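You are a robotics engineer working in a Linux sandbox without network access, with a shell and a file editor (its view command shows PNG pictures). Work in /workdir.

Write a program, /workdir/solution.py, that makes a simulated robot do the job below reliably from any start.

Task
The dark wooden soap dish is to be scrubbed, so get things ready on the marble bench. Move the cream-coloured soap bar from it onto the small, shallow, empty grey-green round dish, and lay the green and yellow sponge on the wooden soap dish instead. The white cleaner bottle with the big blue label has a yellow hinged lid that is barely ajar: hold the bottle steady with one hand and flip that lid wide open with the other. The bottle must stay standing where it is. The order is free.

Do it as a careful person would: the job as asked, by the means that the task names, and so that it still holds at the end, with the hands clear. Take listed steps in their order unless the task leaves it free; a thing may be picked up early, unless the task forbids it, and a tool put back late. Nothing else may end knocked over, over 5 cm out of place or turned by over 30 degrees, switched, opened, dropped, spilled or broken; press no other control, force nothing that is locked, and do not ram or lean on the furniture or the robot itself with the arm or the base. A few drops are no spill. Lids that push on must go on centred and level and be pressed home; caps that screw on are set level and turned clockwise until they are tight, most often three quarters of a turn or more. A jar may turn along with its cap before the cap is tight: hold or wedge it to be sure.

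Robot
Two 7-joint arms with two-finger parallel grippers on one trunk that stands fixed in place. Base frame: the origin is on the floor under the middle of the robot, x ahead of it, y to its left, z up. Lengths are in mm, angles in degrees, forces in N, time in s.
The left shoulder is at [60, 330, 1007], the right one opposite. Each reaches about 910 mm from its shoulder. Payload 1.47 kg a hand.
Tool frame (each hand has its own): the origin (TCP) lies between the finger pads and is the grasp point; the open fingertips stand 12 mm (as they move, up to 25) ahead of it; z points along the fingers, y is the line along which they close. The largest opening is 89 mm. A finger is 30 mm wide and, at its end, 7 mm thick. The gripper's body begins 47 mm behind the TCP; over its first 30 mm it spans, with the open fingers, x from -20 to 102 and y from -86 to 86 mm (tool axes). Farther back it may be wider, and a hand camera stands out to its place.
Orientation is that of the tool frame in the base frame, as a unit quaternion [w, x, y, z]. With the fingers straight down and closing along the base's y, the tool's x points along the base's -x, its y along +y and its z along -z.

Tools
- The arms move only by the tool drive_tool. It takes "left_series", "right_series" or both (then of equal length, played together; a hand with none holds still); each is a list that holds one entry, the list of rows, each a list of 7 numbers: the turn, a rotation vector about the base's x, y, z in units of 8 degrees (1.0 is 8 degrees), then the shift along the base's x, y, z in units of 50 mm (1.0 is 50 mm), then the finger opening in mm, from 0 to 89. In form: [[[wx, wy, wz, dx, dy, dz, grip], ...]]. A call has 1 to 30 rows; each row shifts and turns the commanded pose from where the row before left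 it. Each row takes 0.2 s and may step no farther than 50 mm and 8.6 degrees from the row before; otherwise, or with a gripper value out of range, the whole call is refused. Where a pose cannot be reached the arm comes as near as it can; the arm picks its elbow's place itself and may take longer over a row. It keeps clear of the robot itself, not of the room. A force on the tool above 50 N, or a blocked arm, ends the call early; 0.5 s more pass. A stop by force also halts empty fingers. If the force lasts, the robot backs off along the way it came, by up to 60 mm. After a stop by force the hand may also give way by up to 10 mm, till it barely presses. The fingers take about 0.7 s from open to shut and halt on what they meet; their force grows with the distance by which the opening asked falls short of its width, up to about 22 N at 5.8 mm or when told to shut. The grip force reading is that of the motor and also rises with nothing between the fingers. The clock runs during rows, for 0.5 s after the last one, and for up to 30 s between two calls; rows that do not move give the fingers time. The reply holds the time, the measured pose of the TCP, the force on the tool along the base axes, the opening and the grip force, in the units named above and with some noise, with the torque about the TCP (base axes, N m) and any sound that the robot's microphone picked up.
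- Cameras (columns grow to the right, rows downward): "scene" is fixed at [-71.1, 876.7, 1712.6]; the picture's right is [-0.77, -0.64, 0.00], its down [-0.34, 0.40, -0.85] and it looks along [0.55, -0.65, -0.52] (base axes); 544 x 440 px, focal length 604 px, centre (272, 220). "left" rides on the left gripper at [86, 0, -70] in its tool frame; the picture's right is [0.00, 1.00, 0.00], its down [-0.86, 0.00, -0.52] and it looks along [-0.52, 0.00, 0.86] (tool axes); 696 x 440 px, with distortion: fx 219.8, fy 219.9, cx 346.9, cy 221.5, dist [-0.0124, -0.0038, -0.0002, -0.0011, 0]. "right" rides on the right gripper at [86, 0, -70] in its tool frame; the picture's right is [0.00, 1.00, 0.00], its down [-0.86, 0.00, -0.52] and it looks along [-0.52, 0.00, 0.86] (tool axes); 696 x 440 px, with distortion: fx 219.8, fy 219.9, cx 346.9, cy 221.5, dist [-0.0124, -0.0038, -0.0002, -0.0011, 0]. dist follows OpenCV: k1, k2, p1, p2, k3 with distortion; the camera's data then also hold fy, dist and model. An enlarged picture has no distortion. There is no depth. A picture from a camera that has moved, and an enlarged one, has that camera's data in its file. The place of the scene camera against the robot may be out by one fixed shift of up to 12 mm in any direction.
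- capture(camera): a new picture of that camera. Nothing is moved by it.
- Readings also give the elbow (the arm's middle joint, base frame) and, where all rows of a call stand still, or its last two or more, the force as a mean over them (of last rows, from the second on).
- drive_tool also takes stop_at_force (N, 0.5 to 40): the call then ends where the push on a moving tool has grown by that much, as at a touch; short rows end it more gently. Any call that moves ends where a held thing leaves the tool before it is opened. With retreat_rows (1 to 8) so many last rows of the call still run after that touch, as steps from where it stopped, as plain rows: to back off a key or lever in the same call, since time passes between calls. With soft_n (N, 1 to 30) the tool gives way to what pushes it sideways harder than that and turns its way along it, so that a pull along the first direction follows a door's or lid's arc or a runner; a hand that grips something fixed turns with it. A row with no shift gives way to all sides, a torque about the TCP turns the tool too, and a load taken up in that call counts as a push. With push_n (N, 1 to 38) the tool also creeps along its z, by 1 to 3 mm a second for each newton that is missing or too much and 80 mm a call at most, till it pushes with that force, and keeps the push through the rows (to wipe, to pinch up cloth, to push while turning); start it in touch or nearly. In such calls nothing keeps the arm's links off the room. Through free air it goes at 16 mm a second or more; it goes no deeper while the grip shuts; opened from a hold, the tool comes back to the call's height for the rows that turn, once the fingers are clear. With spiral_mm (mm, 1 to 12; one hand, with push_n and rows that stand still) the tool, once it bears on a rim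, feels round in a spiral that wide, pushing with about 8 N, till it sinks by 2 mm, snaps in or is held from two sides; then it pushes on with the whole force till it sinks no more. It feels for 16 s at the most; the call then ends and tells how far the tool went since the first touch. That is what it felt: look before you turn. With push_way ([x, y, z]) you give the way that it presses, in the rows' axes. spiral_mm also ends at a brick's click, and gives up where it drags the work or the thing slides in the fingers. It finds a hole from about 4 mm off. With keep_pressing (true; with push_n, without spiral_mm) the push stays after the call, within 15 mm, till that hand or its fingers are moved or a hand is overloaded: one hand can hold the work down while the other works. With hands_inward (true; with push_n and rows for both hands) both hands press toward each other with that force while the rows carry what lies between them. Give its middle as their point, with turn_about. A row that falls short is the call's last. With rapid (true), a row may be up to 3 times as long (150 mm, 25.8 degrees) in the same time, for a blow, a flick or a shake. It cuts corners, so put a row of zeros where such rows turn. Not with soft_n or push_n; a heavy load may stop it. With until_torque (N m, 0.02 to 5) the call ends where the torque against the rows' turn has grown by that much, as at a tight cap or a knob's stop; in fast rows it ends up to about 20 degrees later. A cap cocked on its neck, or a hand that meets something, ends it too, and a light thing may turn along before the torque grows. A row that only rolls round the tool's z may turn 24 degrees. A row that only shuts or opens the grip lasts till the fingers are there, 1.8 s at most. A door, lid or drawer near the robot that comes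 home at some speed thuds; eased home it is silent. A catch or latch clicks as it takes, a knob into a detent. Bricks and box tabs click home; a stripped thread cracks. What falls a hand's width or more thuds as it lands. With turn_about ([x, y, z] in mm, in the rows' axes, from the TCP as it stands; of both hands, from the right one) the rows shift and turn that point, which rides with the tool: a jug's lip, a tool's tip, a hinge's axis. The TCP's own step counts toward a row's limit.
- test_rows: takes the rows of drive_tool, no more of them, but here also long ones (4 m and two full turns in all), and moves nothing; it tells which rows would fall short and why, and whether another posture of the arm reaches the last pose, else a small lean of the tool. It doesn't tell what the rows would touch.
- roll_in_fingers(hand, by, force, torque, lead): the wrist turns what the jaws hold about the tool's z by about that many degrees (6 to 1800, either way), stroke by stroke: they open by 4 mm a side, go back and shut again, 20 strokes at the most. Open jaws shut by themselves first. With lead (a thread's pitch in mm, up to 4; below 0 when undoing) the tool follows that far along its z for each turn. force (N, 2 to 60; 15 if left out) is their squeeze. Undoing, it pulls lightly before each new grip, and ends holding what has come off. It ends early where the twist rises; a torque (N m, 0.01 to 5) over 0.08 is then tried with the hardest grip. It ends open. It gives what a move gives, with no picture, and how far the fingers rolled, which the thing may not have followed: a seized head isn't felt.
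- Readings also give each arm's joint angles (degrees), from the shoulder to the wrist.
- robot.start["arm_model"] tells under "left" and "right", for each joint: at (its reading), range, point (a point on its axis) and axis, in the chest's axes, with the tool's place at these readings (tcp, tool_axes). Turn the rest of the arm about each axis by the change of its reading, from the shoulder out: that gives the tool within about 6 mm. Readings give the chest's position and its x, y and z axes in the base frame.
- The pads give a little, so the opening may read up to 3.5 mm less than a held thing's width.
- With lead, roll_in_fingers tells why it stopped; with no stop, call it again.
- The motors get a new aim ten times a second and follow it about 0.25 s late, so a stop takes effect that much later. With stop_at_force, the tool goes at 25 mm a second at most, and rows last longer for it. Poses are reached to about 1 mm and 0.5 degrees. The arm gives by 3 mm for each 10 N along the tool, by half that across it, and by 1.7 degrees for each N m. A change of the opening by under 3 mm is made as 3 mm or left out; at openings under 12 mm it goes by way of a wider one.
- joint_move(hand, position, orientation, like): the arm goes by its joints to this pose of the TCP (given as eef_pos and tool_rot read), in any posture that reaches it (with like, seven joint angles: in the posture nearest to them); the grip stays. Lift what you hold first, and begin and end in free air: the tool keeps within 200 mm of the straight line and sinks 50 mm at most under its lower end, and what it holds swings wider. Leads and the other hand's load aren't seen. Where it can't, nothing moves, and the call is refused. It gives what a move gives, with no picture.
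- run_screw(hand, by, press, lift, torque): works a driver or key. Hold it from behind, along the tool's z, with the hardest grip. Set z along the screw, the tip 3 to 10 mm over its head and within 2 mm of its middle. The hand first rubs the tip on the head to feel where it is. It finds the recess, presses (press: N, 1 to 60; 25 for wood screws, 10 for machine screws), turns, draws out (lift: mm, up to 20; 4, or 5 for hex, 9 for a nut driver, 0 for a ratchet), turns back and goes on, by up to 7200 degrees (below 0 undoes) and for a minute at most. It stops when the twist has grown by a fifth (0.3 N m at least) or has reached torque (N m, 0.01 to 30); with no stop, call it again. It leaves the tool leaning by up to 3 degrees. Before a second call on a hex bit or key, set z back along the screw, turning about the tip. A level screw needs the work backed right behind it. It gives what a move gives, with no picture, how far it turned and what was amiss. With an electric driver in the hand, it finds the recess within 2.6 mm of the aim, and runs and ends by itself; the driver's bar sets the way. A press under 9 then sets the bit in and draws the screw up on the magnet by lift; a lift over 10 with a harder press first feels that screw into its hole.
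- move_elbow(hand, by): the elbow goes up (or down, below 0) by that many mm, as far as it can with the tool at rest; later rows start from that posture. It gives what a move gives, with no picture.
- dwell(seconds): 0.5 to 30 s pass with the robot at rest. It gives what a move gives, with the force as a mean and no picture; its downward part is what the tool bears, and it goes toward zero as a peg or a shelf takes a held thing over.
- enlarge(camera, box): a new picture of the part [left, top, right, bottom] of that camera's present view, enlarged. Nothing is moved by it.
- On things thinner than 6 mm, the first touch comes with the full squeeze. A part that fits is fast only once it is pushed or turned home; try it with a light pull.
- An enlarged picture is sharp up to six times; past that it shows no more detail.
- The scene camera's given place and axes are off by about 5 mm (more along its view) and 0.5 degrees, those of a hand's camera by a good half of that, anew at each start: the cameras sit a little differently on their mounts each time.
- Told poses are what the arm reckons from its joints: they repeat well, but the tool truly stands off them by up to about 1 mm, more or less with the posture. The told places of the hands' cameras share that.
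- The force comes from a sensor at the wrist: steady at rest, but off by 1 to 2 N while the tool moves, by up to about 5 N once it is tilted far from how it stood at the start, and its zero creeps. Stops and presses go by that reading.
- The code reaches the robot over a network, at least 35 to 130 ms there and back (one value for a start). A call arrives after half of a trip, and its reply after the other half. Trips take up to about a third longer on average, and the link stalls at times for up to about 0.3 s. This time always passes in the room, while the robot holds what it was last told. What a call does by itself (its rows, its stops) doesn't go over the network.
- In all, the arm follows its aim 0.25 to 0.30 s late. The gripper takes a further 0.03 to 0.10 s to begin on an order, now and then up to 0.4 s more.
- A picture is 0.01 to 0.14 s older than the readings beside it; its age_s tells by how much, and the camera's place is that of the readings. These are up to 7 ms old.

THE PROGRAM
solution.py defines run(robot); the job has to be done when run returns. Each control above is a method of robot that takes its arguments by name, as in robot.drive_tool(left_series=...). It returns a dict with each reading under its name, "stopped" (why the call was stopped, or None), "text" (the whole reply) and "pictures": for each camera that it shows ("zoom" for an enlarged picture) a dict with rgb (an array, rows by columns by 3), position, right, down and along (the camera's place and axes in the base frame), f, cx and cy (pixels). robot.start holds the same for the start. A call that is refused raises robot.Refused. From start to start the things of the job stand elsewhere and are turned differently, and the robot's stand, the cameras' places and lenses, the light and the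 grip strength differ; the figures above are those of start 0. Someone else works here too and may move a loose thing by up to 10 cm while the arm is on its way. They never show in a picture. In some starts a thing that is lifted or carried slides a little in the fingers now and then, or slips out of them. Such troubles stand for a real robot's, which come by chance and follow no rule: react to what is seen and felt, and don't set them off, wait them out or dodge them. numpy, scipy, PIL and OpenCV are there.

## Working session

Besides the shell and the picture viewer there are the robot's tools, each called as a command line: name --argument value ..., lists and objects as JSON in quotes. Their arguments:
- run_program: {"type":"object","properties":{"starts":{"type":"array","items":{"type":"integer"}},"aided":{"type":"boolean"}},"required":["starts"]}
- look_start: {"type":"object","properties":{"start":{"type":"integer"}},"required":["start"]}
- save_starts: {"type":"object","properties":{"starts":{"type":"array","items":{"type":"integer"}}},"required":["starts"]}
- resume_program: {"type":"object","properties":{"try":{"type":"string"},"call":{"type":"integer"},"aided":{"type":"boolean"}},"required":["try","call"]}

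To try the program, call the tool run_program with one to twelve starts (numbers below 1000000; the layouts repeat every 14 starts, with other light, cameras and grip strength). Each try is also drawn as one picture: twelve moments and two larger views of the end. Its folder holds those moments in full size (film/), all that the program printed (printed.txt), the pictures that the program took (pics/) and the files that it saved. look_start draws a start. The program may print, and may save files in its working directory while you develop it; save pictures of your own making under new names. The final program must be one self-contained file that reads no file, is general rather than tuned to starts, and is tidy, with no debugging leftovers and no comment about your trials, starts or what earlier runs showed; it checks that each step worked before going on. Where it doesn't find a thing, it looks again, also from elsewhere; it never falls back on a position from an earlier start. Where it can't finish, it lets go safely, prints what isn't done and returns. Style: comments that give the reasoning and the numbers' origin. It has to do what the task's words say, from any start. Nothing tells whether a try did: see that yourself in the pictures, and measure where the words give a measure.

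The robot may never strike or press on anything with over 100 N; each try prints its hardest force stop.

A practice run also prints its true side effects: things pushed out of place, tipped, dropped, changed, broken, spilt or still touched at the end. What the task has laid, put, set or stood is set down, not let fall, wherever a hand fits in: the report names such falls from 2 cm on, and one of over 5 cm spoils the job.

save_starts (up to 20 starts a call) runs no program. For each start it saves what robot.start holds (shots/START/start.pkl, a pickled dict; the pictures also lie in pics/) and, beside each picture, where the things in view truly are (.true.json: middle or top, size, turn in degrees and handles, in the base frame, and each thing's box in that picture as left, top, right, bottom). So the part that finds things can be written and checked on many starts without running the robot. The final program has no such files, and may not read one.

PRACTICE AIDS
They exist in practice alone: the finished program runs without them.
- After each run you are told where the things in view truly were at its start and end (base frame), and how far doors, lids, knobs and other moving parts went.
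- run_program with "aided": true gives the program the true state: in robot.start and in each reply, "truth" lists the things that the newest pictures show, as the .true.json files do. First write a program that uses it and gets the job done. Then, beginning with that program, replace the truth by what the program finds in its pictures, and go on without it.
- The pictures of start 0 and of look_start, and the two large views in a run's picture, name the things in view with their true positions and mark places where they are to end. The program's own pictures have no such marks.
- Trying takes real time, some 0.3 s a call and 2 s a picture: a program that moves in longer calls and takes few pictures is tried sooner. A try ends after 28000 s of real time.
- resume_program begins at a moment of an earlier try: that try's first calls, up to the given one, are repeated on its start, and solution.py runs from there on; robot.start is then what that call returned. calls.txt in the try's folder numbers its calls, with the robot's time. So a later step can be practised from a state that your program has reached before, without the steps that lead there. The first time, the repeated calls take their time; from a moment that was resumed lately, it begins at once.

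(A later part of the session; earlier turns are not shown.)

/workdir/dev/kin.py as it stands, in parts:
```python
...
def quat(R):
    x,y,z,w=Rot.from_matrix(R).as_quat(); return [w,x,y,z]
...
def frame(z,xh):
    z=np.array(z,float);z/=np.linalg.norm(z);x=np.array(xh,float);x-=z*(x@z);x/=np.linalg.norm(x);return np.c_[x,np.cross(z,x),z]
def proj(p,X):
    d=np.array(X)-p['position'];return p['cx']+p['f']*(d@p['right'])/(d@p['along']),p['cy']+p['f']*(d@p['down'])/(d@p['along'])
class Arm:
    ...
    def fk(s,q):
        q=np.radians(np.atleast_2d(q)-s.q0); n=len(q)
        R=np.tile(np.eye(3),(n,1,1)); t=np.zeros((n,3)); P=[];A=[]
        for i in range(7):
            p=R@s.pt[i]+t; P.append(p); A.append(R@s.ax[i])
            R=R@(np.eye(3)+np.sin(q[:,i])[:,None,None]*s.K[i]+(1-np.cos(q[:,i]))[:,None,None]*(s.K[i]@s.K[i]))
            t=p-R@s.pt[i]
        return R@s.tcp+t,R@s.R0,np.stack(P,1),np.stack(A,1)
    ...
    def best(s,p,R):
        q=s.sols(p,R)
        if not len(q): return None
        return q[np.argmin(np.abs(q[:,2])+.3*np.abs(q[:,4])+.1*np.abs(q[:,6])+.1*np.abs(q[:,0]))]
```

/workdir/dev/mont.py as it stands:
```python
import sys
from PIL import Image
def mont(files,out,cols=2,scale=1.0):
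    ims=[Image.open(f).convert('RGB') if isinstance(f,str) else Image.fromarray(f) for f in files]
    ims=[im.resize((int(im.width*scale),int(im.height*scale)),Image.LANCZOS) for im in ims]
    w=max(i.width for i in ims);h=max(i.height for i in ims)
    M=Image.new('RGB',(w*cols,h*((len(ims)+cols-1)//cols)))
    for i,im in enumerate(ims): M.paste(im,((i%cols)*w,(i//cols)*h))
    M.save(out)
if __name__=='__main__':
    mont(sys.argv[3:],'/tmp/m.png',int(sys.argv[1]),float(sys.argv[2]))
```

run_program --starts '[0]' --aided true

```text
start 0: the program ran to its end; ended at 52 s after 34 calls; force stops 0; side effects: none; picture: runs/010_start0/film.png
truly, at the start (base frame, mm): soap bar middle [630.0, -200.0, 862.0], turned 0.0 degrees; trinket dish middle [760.0, -220.0, 850.0], turned 0.0 degrees; sponge middle [652.0, 312.0, 856.0]; soap dish middle [630.0, -200.0, 845.0], turned 0.0 degrees; cream cleaner middle [665.0, 6.0, 943.0], turned -136.0 degrees; cream cleaner flip lid middle [667.0, 4.0, 1057.0], turned to 20.0 degrees (shut 0.0, open 150.0)
truly, at the end (base frame, mm): soap bar middle [630.0, -200.0, 862.0], turned 0.0 degrees; trinket dish middle [760.0, -220.0, 850.0], turned 0.0 degrees; sponge middle [652.0, 312.0, 856.0]; soap dish middle [630.0, -200.0, 845.0], turned 0.0 degrees; cream cleaner middle [665.0, 6.0, 943.0], turned -136.0 degrees; cream cleaner flip lid middle [667.0, 4.0, 1057.0], turned to 20.0 degrees (shut 0.0, open 150.0)
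truly, parts that move: cream cleaner flip lid turns from 0 (shut) to 150 (open) degrees: 20 at the start, 20 to 20 on the way, 20 at the end; dial turns from 0 (shut) to 355 (open) degrees: 0 at the start, 0 to 0 on the way, 0 at the end; top middle drawer slides from 0 (shut) to 380 (open) mm: 0 at the start, 0 to 0 on the way, 0 at the end; top right drawer slides from 0 (shut) to 380 (open) mm: 0 at the start, 0 to 0 on the way, 0 at the end
0.]
GO right [650, -300, 1150] every row is in reach
   21.6 [ 51.9 -10.8 -45.7 115.  -21.7  29.1  18.4] [77.9, -367.9, 1302.0] None [-0.2 -0.3 -1.4] 
    mine [ 57.9 -12.2 -51.  114.8 -24.9  29.5  20.6] [0.]
GO right [660, -50, 1150] every row is in reach
   24.4 [128.1 -68.6 -83.1 106.9 -13.1  16.9 -55.5] [268.0, -510.0, 1120.0] None [ 1.  -0.4  0.6] 
    mine [127.6 -65.  -83.9 107.5  -4.7  16.1 -61.3] [0.]
GO right [660, -50, 1150] every row is in reach
   27.6 [126.6 -53.7 -87.  106.2  25.5  18.8   7.4] [242.1, -487.0, 1183.1] None [-0.5 -0.6  1.4] 
    mine [126.8 -53.9 -87.  106.5  25.5  18.1   7.4] [0.]
GO right [660, -50, 1150] every row is in reach
   30.0 [131.3 -39.3 -90.6 121.   15.7 -25.1  -8. ] [222.0, -435.2, 1233.0] None [-0.2  0.4 -0.7] 
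    mine [131.2 -38.9 -90.6 120.8  16.  -24.6  -8. ] [0.]
GO right [660, -50, 1150] every row is in reach
   32.4 [ 175.1  -43.7 -106.8   94.1   53.3  -73.9  -77.7] [277.2, -298.1, 1208.0] None [-0.3 -1.1  0.4] 
    mine [ 172.   -37.8 -114.    96.    57.4  -69.6  -73. ] [70.9]
GO right [660, -50, 1150] right hand would fall short: row 1 (row 1: joint 1 at its end (1 is at the shoulder); short by 1.0 mm and 28.0 degrees; another posture of the arm reaches the last pose)
   33.4 [175.3 -54.2 -96.6  89.7  45.5 -82.4 -86.1] [304.1, -298.1, 1173.9] None [ 0.3 -0.2  0.4] 
    mine [ 172.   -57.6 -109.    65.9   47.2  -92.   -85.3] [280.8]
GO right [500, -330, 1250] every row is in reach
   36.8 [ 132.4  -29.2  -82.4   58.4  130.2  -94.7 -153. ] [190.9, -395.9, 1265.9] None [ 0.3 -1.  -0.7] 
    mine [ 134.2  -33.4  -75.5   58.5  122.7  -92.  -149.8] [40.2]
GO right [660, -100, 1150] every row is in reach
   39.4 [ 77.8  24.9 -48.2 118.2  46.5 -44.1 -15.5] [131.0, -186.9, 1258.1] None [ 0.1  1.3 -0.4] 
    mine [ 78.   25.2 -48.8 118.4  45.9 -44.4 -14.6] [0.]
GO right [500, -330, 1250] every row is in reach
   42.9 [ 131.8  -27.9  -84.1   57.9  132.5  -93.7 -154.3] [187.2, -393.8, 1268.0] None [-0.3 -0.7  1.6] 
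    mine [ 132.5  -26.6  -87.4   57.4  135.   -92.  -155.4] [5.7]
GO right [660, -100, 1150] every row is in reach
   47.5 [ 138.2  -16.5 -108.6   93.7  157.9  -11.3  -23.3] [166.9, -359.0, 1283.0] None [-0.4  0.7 -0.8] 
    mine [ 139.2  -16.6 -112.3   92.4  172.   -11.6  -38. ] [0.7]
GO right [500, -330, 1250] every row is in reach
   51.8 [ 132.5  -29.   -82.9   57.9  131.   -94.7 -153.4] [191.1, -394.9, 1266.1] None [-0.5 -0.6 -0.3] 
    mine [ 132.6  -28.5  -83.7   57.8  131.5  -92.  -153.7] [13.9]
```

```bash
cd /workdir; cat $(ls -d runs/* | tail -1)/printed.txt
```

```text
GO left [400, 250, 1250] every row is in reach
   3.2 [ 23.4 -14.3  -7.7  83.5  -1.9 110.6 -74.5] [43.0, 344.9, 1304.0] None [0.  0.  0.5] 
    mine [ 24.  -14.2  -8.1  83.4  -2.1 110.6 -74.6] [0.]
GO left [500, 330, 1250] every row is in reach
   6.4 [  3.5 -24.9  -2.6 105.7  -1.4  69.3   0.7] [-15.9, 337.1, 1295.1] None [-1.1  0.8  0. ] 
    mine [  4.  -24.8  -2.8 105.6  -1.9  69.1   1.4] [0.]
GO right [400, -250, 1250] every row is in reach
   9.6 [ 18.6 -14.1  -4.2  83.4  -1.  110.8 -75.8] [42.2, -339.9, 1304.0] None [-0.4 -1.1  0.4] 
    mine [ 19.  -14.1  -4.3  83.5  -1.1 110.6 -75.6] [0.]
GO right [500, -330, 1250] every row is in reach
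   12.8 [ -0.8 -24.7   0.7 105.6   0.   69.2   0.4] [-15.2, -328.0, 1295.0] None [-0.2  0.2  0. ] 
    mine [ -0.5 -24.8   0.4 105.7   0.2  69.1  -0.2] [0.]
GO right [650, -200, 960] every row is in reach
   16.1 [  9.9  25.1  -7.9  87.9  30.6  68.9 -99.5] [230.0, -307.9, 1249.9] None [ 0.4 -0.3  0.1] 
    mine [ 11.5  25.1  -9.8  88.1  31.4  69.1 -99.3] [0.]
GO right [800, -280, 960] every row is in reach
   19.4 [ 29.8  37.5 -32.3  86.   30.2  28.1 -13.2] [259.1, -248.0, 1212.0] None [-0.1  0.8  0.1] 
    mine [ 29.5  37.5 -32.1  85.9  29.9  28.2 -13.3] [0.]
GO right [650, -300, 1150] every row is in reach
   21.6 [ 51.9 -10.8 -45.7 115.  -21.7  29.1  18.4] [77.9, -367.9, 1302.0] None [-0.2 -0.3 -1.4] 
    mine [ 57.9 -12.2 -51.  114.8 -24.9  29.5  20.6] [0.]
GO right [660, -50, 1150] every row is in reach
   24.4 [128.1 -68.6 -83.1 106.9 -13.1  16.9 -55.5] [268.0, -510.0, 1120.0] None [ 1.  -0.4  0.6] 
    mine [127.6 -65.  -83.9 107.5  -4.7  16.1 -61.3] [0.]
GO right [660, -50, 1150] every row is in reach
   27.6 [126.6 -53.7 -87.  106.2  25.5  18.8   7.4] [242.1, -487.0, 1183.1] None [-0.5 -0.6  1.4] 
    mine [126.8 -53.9 -87.  106.5  25.5  18.1   7.4] [0.]
GO right [660, -50, 1150] every row is in reach
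   30.0 [131.3 -39.3 -90.6 121.   15.7 -25.1  -8. ] [222.0, -435.2, 1233.0] None [-0.2  0.4 -0.7] 
    mine [131.2 -38.9 -90.6 120.8  16.  -24.6  -8. ] [0.]
GO right [660, -50, 1150] every row is in reach
   32.4 [ 175.1  -43.7 -106.8   94.1   53.3  -73.9  -77.7] [277.2, -298.1, 1208.0] None [-0.3 -1.1  0.4] 
    mine [ 172.   -37.8 -114.    96.    57.4  -69.6  -73. ] [70.9]
GO right [660, -50, 1150] right hand would fall short: row 1 (row 1: joint 1 at its end (1 is at the shoulder); short by 1.0 mm and 28.0 degrees; another posture of the arm reaches the last pose)
   33.4 [175.3 -54.2 -96.6  89.7  45.5 -82.4 -86.1] [304.1, -298.1, 1173.9] None [ 0.3 -0.2  0.4] 
    mine [ 172.   -57.6 -109.    65.9   47.2  -92.   -85.3] [280.8]
GO right [500, -330, 1250] every row is in reach
   36.8 [ 132.4  -29.2  -82.4   58.4  130.2  -94.7 -153. ] [190.9, -395.9, 1265.9] None [ 0.3 -1.  -0.7] 
    mine [ 134.2  -33.4  -75.5   58.5  122.7  -92.  -149.8] [40.2]
GO right [660, -100, 1150] every row is in reach
   39.4 [ 77.8  24.9 -48.2 118.2  46.5 -44.1 -15.5] [131.0, -186.9, 1258.1] None [ 0.1  1.3 -0.4] 
    mine [ 78.   25.2 -48.8 118.4  45.9 -44.4 -14.6] [0.]
GO right [500, -330, 1250] every row is in reach
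   42.9 [ 131.8  -27.9  -84.1   57.9  132.5  -93.7 -154.3] [187.2, -393.8, 1268.0] None [-0.3 -0.7  1.6] 
    mine [ 132.5  -26.6  -87.4   57.4  135.   -92.  -155.4] [5.7]
GO right [660, -100, 1150] every row is in reach
   47.5 [ 138.2  -16.5 -108.6   93.7  157.9  -11.3  -23.3] [166.9, -359.0, 1283.0] None [-0.4  0.7 -0.8] 
    mine [ 139.2  -16.6 -112.3   92.4  172.   -11.6  -38. ] [0.7]
GO right [500, -330, 1250] every row is in reach
   51.8 [ 132.5  -29.   -82.9   57.9  131.   -94.7 -153.4] [191.1, -394.9, 1266.1] None [-0.5 -0.6 -0.3] 
    mine [ 132.6  -28.5  -83.7   57.8  131.5  -92.  -153.7] [13.9]
```

```bash
cd /workdir; cat >> dev/kin.py <<'E'
def tool(az,pitch,roll):
    az,pitch=np.radians([az,pitch])
    z=[np.cos(az)*np.cos(pitch),np.sin(az)*np.cos(pitch),-np.sin(pitch)]
    x=[np.cos(az)*np.sin(pitch),np.sin(az)*np.sin(pitch),np.cos(pitch)]
    return frame(z,x)@Rot.from_euler('z',roll,degrees=True).as_matrix()
E
cat dev/kin.py > solution.py; cat >> solution.py <<'E'
import pickle
def run(robot):
    out={}
    A={h:Arm(robot.start,h) for h in ('left','right')}
    S=dict(robot.start)
    T={t['name']:t for t in S['truth']}
    def zoom(cam,pic,X,mm):
        u,v=proj(pic,X); h=mm*pic['f']/((np.array(X)-pic['position'])@pic['along'])
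        return robot.enlarge(camera=cam,box=[int(max(u-h*1.2,0)),int(max(v-h,0)),int(min(u+h*1.2,pic['rgb'].shape[1])),int(min(v+h,440))])['pictures']['zoom']
    def jq(hand,q,n=1):
        for qq in np.linspace(S[hand+'_joint angles'],q,n+1)[1:]:
            p,R=A[hand].fk(qq)[:2]
            S.update(robot.joint_move(hand=hand,position=list(p[0]),orientation=quat(R[0]),like=list(qq)))
    for h,s in (('left',1),('right',-1)):
        jq(h,A[h].best(np.array([470,200*s,1220.]),tool(0,50,0)),3); print(S[h+'_joint angles'])
    for h in A:
        p=robot.capture(camera=h)['pictures'][h]; out[h]=p
        out[h+'_fingers']=robot.enlarge(camera=h,box=[217,230,477,394])['pictures']['zoom']
        out[h+'_bottle']=zoom(h,p,T['cream cleaner']['centre']+np.array([0,0,30]),125)
    out['sponge']=zoom('left',out['left'],T['sponge']['centre'],90)
    out['soap']=zoom('right',out['right'],T['soap bar']['centre'],90)
    out['dish']=zoom('right',out['right'],T['trinket dish']['centre'],90)
    out['scene']=robot.capture(camera='scene')['pictures']['scene']
    out['S']={k:v for k,v in S.items() if k!='pictures'};out['T']=T
    pickle.dump(out,open('survey.pkl','wb'))
E
```

```text
(no output)
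```

run_program --starts '[0,1,2,3,4,5,6]' --aided true

```text
start 0: the program ran to its end; ended at 13 s after 16 calls; force stops 0; side effects: none; picture: runs/011_start0/film.png
truly, at the start (base frame, mm): soap bar middle [630.0, -200.0, 862.0], turned 0.0 degrees; trinket dish middle [760.0, -220.0, 850.0], turned 0.0 degrees; sponge middle [652.0, 312.0, 856.0]; soap dish middle [630.0, -200.0, 845.0], turned 0.0 degrees; cream cleaner middle [665.0, 6.0, 943.0], turned -136.0 degrees; cream cleaner flip lid middle [667.0, 4.0, 1057.0], turned to 20.0 degrees (shut 0.0, open 150.0)
truly, at the end (base frame, mm): soap bar middle [630.0, -200.0, 862.0], turned 0.0 degrees; trinket dish middle [760.0, -220.0, 850.0], turned 0.0 degrees; sponge middle [652.0, 312.0, 856.0]; soap dish middle [630.0, -200.0, 845.0], turned 0.0 degrees; cream cleaner middle [665.0, 6.0, 943.0], turned -136.0 degrees; cream cleaner flip lid middle [667.0, 4.0, 1057.0], turned to 20.0 degrees (shut 0.0, open 150.0)
truly, parts that move: cream cleaner flip lid turns from 0 (shut) to 150 (open) degrees: 20 at the start, 20 to 20 on the way, 20 at the end
[20.6, -34.1, 2.6, 122.6, -16.4, 54.8, 28.4]
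[21.0, -33.8, 2.4, 122.3, -16.4, 55.2, 28.3]

start 1: the program ran to its end; ended at 12 s after 16 calls; force stops 0; side effects: none; picture: runs/011_start1/film.png
truly, at the start (base frame, mm): soap bar middle [680.0, -200.0, 862.0], turned 0.0 degrees; trinket dish middle [817.0, -279.0, 850.0], turned -10.0 degrees; sponge middle [671.0, 310.0, 856.0]; soap dish middle [680.0, -200.0, 845.0], turned 0.0 degrees; cream cleaner middle [702.0, 47.0, 943.0], turned -85.0 degrees; cream cleaner flip lid middle [704.0, 47.0, 1057.0], turned to 20.0 degrees (shut 0.0, open 150.0)
truly, at the end (base frame, mm): soap bar middle [680.0, -200.0, 862.0], turned 0.0 degrees; trinket dish middle [817.0, -279.0, 850.0], turned -10.0 degrees; sponge middle [671.0, 310.0, 856.0]; soap dish middle [680.0, -200.0, 845.0], turned 0.0 degrees; cream cleaner middle [702.0, 47.0, 943.0], turned -85.0 degrees; cream cleaner flip lid middle [704.0, 47.0, 1057.0], turned to 20.0 degrees (shut 0.0, open 150.0)
truly, parts that move: cream cleaner flip lid turns from 0 (shut) to 150 (open) degrees: 20 at the start, 20 to 20 on the way, 20 at the end
[21.1, -33.9, 2.2, 122.3, -16.5, 55.1, 28.4]
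[21.9, -34.0, 1.6, 122.5, -17.0, 55.1, 28.9]

start 2: the program ran to its end; ended at 13 s after 16 calls; force stops 0; side effects: none; picture: runs/011_start2/film.png
truly, at the start (base frame, mm): soap bar middle [630.0, -150.0, 862.0], turned 0.0 degrees; trinket dish middle [790.0, -220.0, 850.0], turned 61.0 degrees; sponge middle [564.0, 215.0, 856.0]; soap dish middle [630.0, -150.0, 845.0], turned 0.0 degrees; cream cleaner middle [759.0, 141.0, 943.0], turned -74.0 degrees; cream cleaner flip lid middle [761.0, 142.0, 1057.0], turned to 20.0 degrees (shut 0.0, open 150.0)
truly, at the end (base frame, mm): soap bar middle [630.0, -150.0, 862.0], turned 0.0 degrees; trinket dish middle [790.0, -220.0, 850.0], turned 61.0 degrees; sponge middle [564.0, 215.0, 856.0]; soap dish middle [630.0, -150.0, 845.0], turned 0.0 degrees; cream cleaner middle [759.0, 141.0, 943.0], turned -74.0 degrees; cream cleaner flip lid middle [761.0, 142.0, 1057.0], turned to 20.0 degrees (shut 0.0, open 150.0)
truly, parts that move: cream cleaner flip lid turns from 0 (shut) to 150 (open) degrees: 20 at the start, 20 to 20 on the way, 20 at the end
[21.2, -33.9, 2.1, 122.3, -16.4, 55.2, 28.1]
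[20.9, -33.9, 2.4, 122.4, -16.6, 55.1, 28.5]

start 3: the program ran to its end; ended at 12 s after 16 calls; force stops 0; side effects: none; picture: runs/011_start3/film.png
truly, at the start (base frame, mm): soap bar middle [630.0, -250.0, 862.0], turned 0.0 degrees; trinket dish middle [782.0, -317.0, 850.0], turned 29.0 degrees; sponge middle [641.0, 232.0, 856.0]; soap dish middle [630.0, -250.0, 845.0], turned 0.0 degrees; cream cleaner middle [626.0, -2.0, 943.0], turned 42.0 degrees; cream cleaner flip lid middle [625.0, 0.0, 1057.0], turned to 20.0 degrees (shut 0.0, open 150.0)
truly, at the end (base frame, mm): soap bar middle [630.0, -250.0, 862.0], turned 0.0 degrees; trinket dish middle [782.0, -317.0, 850.0], turned 29.0 degrees; sponge middle [641.0, 232.0, 856.0]; soap dish middle [630.0, -250.0, 845.0], turned 0.0 degrees; cream cleaner middle [626.0, -2.0, 943.0], turned 42.0 degrees; cream cleaner flip lid middle [625.0, 0.0, 1057.0], turned to 20.0 degrees (shut 0.0, open 150.0)
truly, parts that move: cream cleaner flip lid turns from 0 (shut) to 150 (open) degrees: 20 at the start, 20 to 20 on the way, 20 at the end
[20.9, -33.8, 2.5, 122.2, -16.5, 55.4, 28.7]
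[20.9, -33.9, 2.5, 122.3, -16.7, 55.2, 28.6]

start 4: the program ran to its end; ended at 13 s after 16 calls; force stops 0; side effects: none; picture: runs/011_start4/film.png
truly, at the start (base frame, mm): soap bar middle [630.0, -200.0, 862.0], turned 0.0 degrees; trinket dish middle [760.0, -220.0, 850.0], turned 0.0 degrees; sponge middle [799.0, 246.0, 856.0]; soap dish middle [630.0, -200.0, 845.0], turned 0.0 degrees; cream cleaner middle [568.0, 111.0, 943.0], turned -9.0 degrees; cream cleaner flip lid middle [568.0, 113.0, 1057.0], turned to 20.0 degrees (shut 0.0, open 150.0)
truly, at the end (base frame, mm): soap bar middle [630.0, -200.0, 862.0], turned 0.0 degrees; trinket dish middle [760.0, -220.0, 850.0], turned 0.0 degrees; sponge middle [799.0, 246.0, 856.0]; soap dish middle [630.0, -200.0, 845.0], turned 0.0 degrees; cream cleaner middle [568.0, 111.0, 943.0], turned -9.0 degrees; cream cleaner flip lid middle [568.0, 113.0, 1057.0], turned to 20.0 degrees (shut 0.0, open 150.0)
truly, parts that move: cream cleaner flip lid turns from 0 (shut) to 150 (open) degrees: 20 at the start, 20 to 20 on the way, 20 at the end
[20.8, -33.8, 2.6, 122.2, -16.3, 55.4, 28.4]
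[21.0, -33.7, 2.4, 122.3, -16.6, 55.2, 28.5]

start 5: the program ran to its end; ended at 14 s after 16 calls; force stops 0; side effects: none; picture: runs/011_start5/film.png
truly, at the start (base frame, mm): soap bar middle [630.0, -200.0, 862.0], turned 0.0 degrees; trinket dish middle [819.0, -274.0, 850.0], turned 119.0 degrees; sponge middle [598.0, 82.0, 856.0]; soap dish middle [630.0, -200.0, 845.0], turned 0.0 degrees; cream cleaner middle [695.0, -80.0, 943.0], turned 71.0 degrees; cream cleaner flip lid middle [693.0, -79.0, 1057.0], turned to 20.0 degrees (shut 0.0, open 150.0)
truly, at the end (base frame, mm): soap bar middle [630.0, -200.0, 862.0], turned 0.0 degrees; trinket dish middle [819.0, -274.0, 850.0], turned 119.0 degrees; sponge middle [598.0, 82.0, 856.0]; soap dish middle [630.0, -200.0, 845.0], turned 0.0 degrees; cream cleaner middle [695.0, -80.0, 943.0], turned 71.0 degrees; cream cleaner flip lid middle [693.0, -79.0, 1057.0], turned to 20.0 degrees (shut 0.0, open 150.0)
truly, parts that move: cream cleaner flip lid turns from 0 (shut) to 150 (open) degrees: 20 at the start, 20 to 20 on the way, 20 at the end
[20.8, -33.7, 2.6, 122.1, -16.4, 55.4, 28.6]
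[21.7, -33.9, 1.8, 122.3, -16.8, 55.1, 28.5]

start 6: the program ran to its end; ended at 13 s after 16 calls; force stops 0; side effects: none; picture: runs/011_start6/film.png
truly, at the start (base frame, mm): soap bar middle [630.0, 0.0, 862.0], turned 0.0 degrees; trinket dish middle [779.0, -80.0, 850.0], turned 175.0 degrees; sponge middle [600.0, 246.0, 856.0]; soap dish middle [630.0, 0.0, 845.0], turned 0.0 degrees; cream cleaner middle [680.0, 149.0, 943.0], turned -83.0 degrees; cream cleaner flip lid middle [682.0, 149.0, 1057.0], turned to 20.0 degrees (shut 0.0, open 150.0)
truly, at the end (base frame, mm): soap bar middle [630.0, 0.0, 862.0], turned 0.0 degrees; trinket dish middle [779.0, -80.0, 850.0], turned 175.0 degrees; sponge middle [600.0, 246.0, 856.0]; soap dish middle [630.0, 0.0, 845.0], turned 0.0 degrees; cream cleaner middle [680.0, 149.0, 943.0], turned -83.0 degrees; cream cleaner flip lid middle [682.0, 149.0, 1057.0], turned to 20.0 degrees (shut 0.0, open 150.0)
truly, parts that move: cream cleaner flip lid turns from 0 (shut) to 150 (open) degrees: 20 at the start, 20 to 20 on the way, 20 at the end
[20.9, -33.5, 2.5, 121.9, -16.5, 55.5, 28.6]
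[21.2, -33.9, 2.1, 122.4, -16.3, 55.1, 28.3]
```

```bash
cd /workdir; cat > /tmp/v.py <<'E'
import sys;sys.path.insert(0,'dev')
from mont import mont
import pickle
D=[pickle.load(open(f'runs/011_start{s}/survey.pkl','rb')) for s in range(7)]
d=D[0];mont([d[k]['rgb'] for k in ('left','right','left_fingers','right_fingers','left_bottle','right_bottle')],'/tmp/m.png',2)
mont([d[k]['rgb'] for d in D[1:] for k in ('sponge','soap','dish','left_bottle')],'/tmp/m2.png',4,.55)
E
python3 /tmp/v.py
```

```text
(no output)
```

View /tmp/m.png

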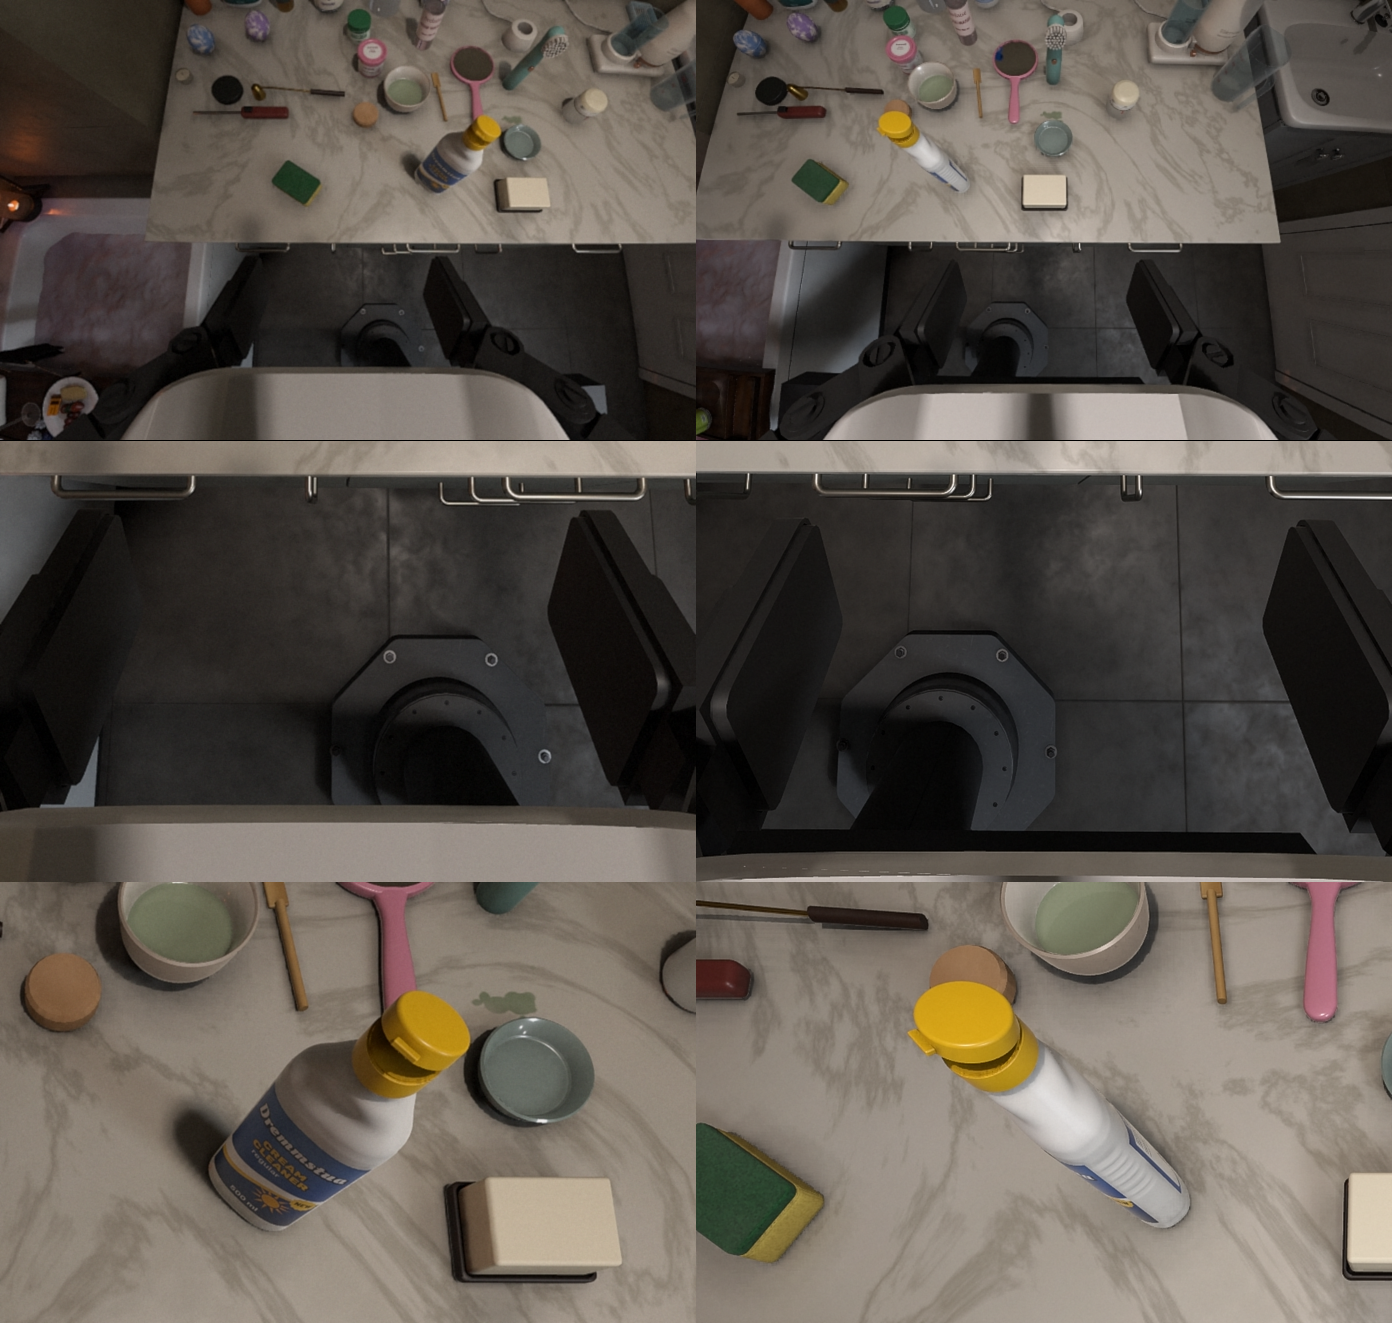

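View /tmp/m2.png

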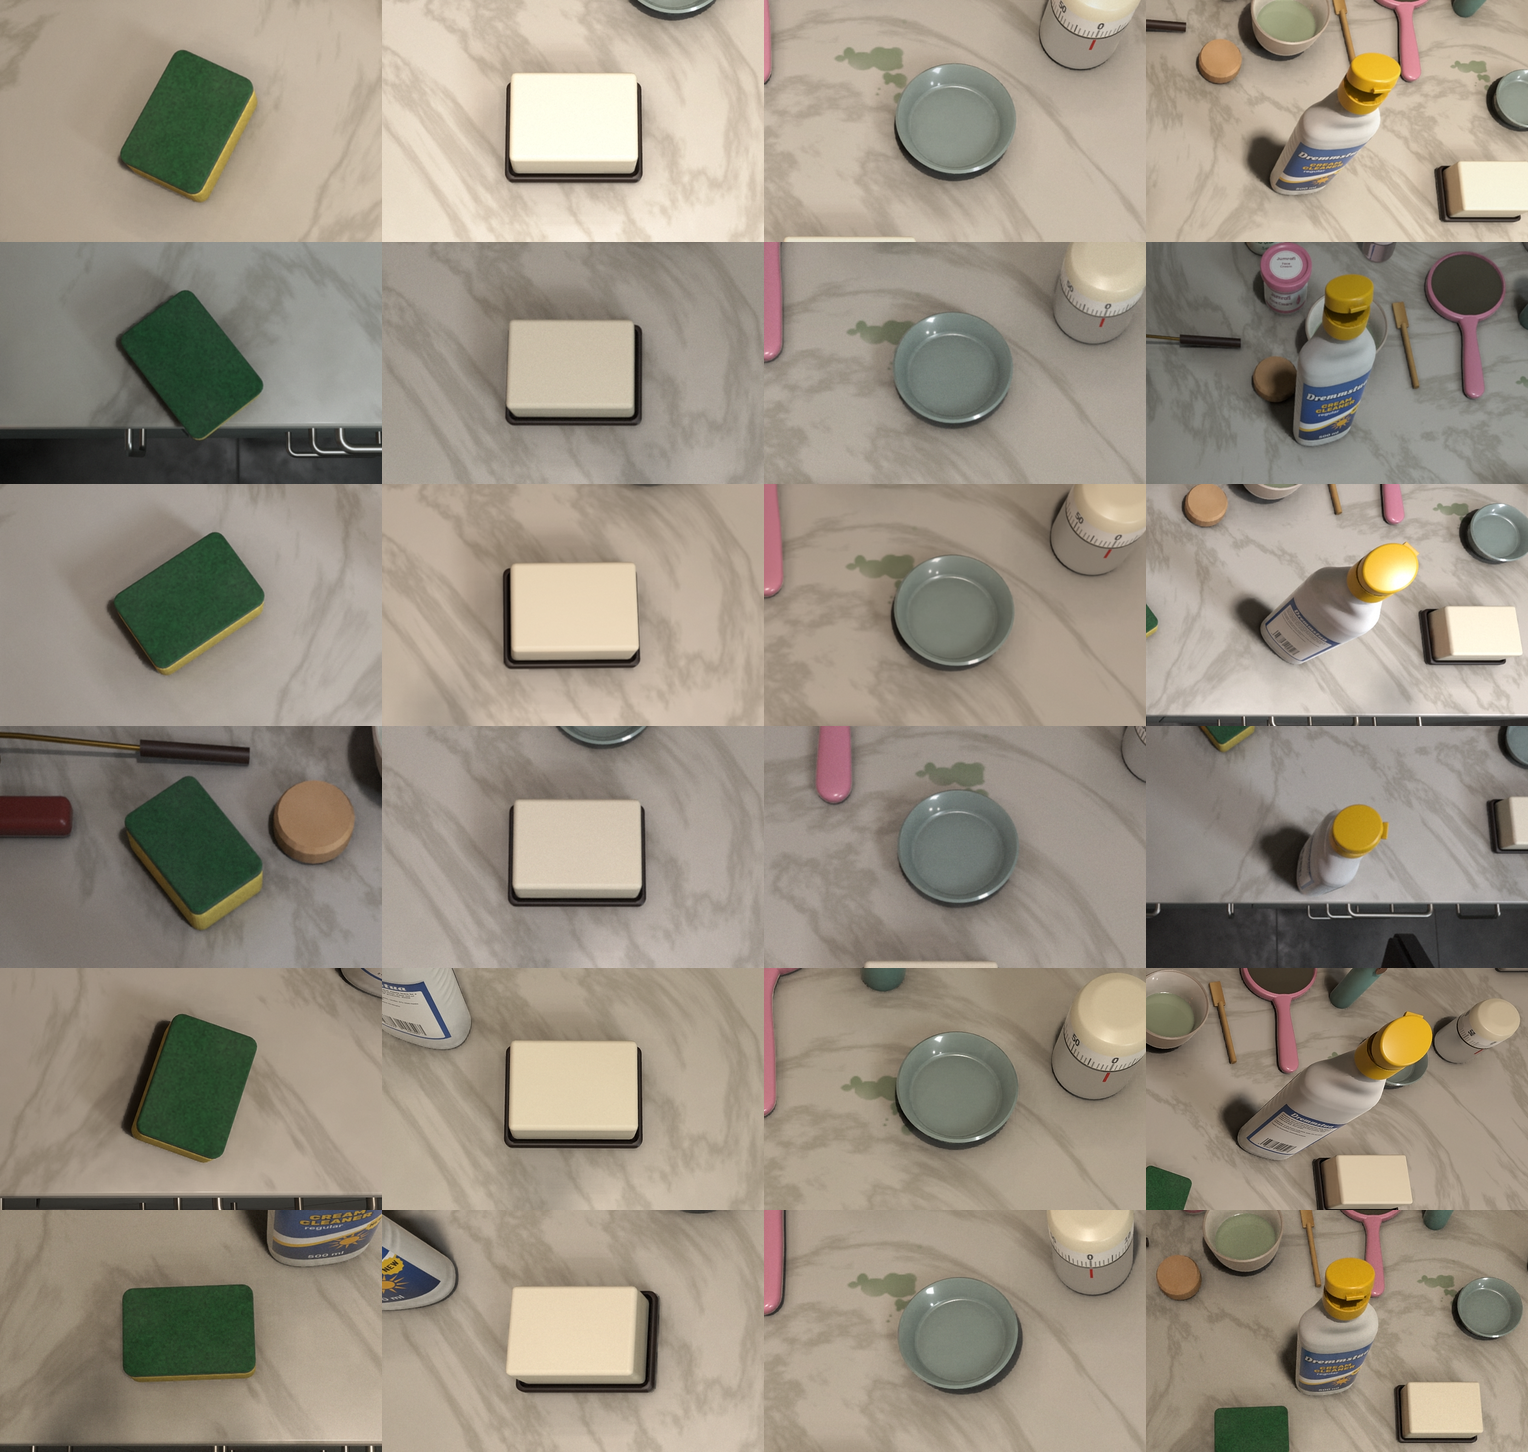

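```bash
cd /workdir; cat > /tmp/v.py <<'E'
import sys;sys.path.insert(0,'dev')
from mont import mont
from kin import *
import pickle,cv2
D=[pickle.load(open(f'runs/011_start{s}/survey.pkl','rb')) for s in range(7)]
def rect(p,o,ex,ey,a0,a1,b0,b1,sc,st):
    W,H=int((a1-a0)*sc),int((b1-b0)*sc)
    jj,ii=np.meshgrid(np.arange(W),np.arange(H))
    X=np.array(o)+(a0+jj/sc)[...,None]*np.array(ex)+(b1-ii/sc)[...,None]*np.array(ey)
    u,v=proj(p,X)
    im=cv2.remap(p['rgb'],(u-.5).astype('f4'),(v-.5).astype('f4'),cv2.INTER_CUBIC)
    im=(255*(im/255)**.7).astype('u1')
    for z in range(-300,300,st):
        x=int((z-a0)*sc);cv2.line(im,(x,0),(x,H),(0,120,120),1);cv2.putText(im,str(z),(x+1,H-4),0,.35,(255,0,0))
        y=int((b1-z)*sc);cv2.line(im,(0,y),(W,y),(0,120,120),1);cv2.putText(im,str(z),(0,y-1),0,.35,(255,0,0))
    return im
import json
from PIL import Image
def load(f):
    p={k:np.array(v) if isinstance(v,list) else v for k,v in json.load(open(f+'.json')).items()};p['rgb']=np.array(Image.open(f+'.png').convert('RGB'));return p
ims=[]
p=load('runs/003_start0/pics/007_zoom'); f=np.array([np.cos(np.radians(134)),np.sin(np.radians(134)),0])
ims.append(rect(p,[665,6,1047],f,[0,0,1],-30,30,-30,30,8,5))
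d=D[4]; ims.append(rect(d['left_bottle'],[568,111,1066],[np.cos(np.radians(-99)),np.sin(np.radians(-99)),0],[np.cos(np.radians(-9)),np.sin(np.radians(-9)),0],-30,30,-30,30,8,5))
p=load('runs/003_start0/pics/006_right')
ims.append(rect(p,[665,6,840],f,[0,0,1],-120,120,0,240,2,20))
d=D[5];ims.append(rect(d['soap'],[630,-200,850],[0,-1,0],[1,0,0],-60,60,-60,60,4,10))
ims.append(rect(d['dish'],[819,-274,860],[0,-1,0],[1,0,0],-60,60,-60,60,4,10))
d=D[6];ims.append(rect(d['sponge'],[600,246,872],[0,-1,0],[1,0,0],-60,60,-60,60,4,10))
mont(ims,'/tmp/m.png',3)
# bench edge
for d in D[:3]:
    p=d['right']; X=np.c_[np.arange(480,560.),np.full(80,-100.),np.full(80,840.)];u,v=proj(p,X);l=p['rgb'][v.astype(int),u.astype(int)].mean(1);print('edge',480+np.argmax(l>.6*l[-1]))
E
python3 /tmp/v.py
```

```text
edge 503
edge 480
edge 499
```

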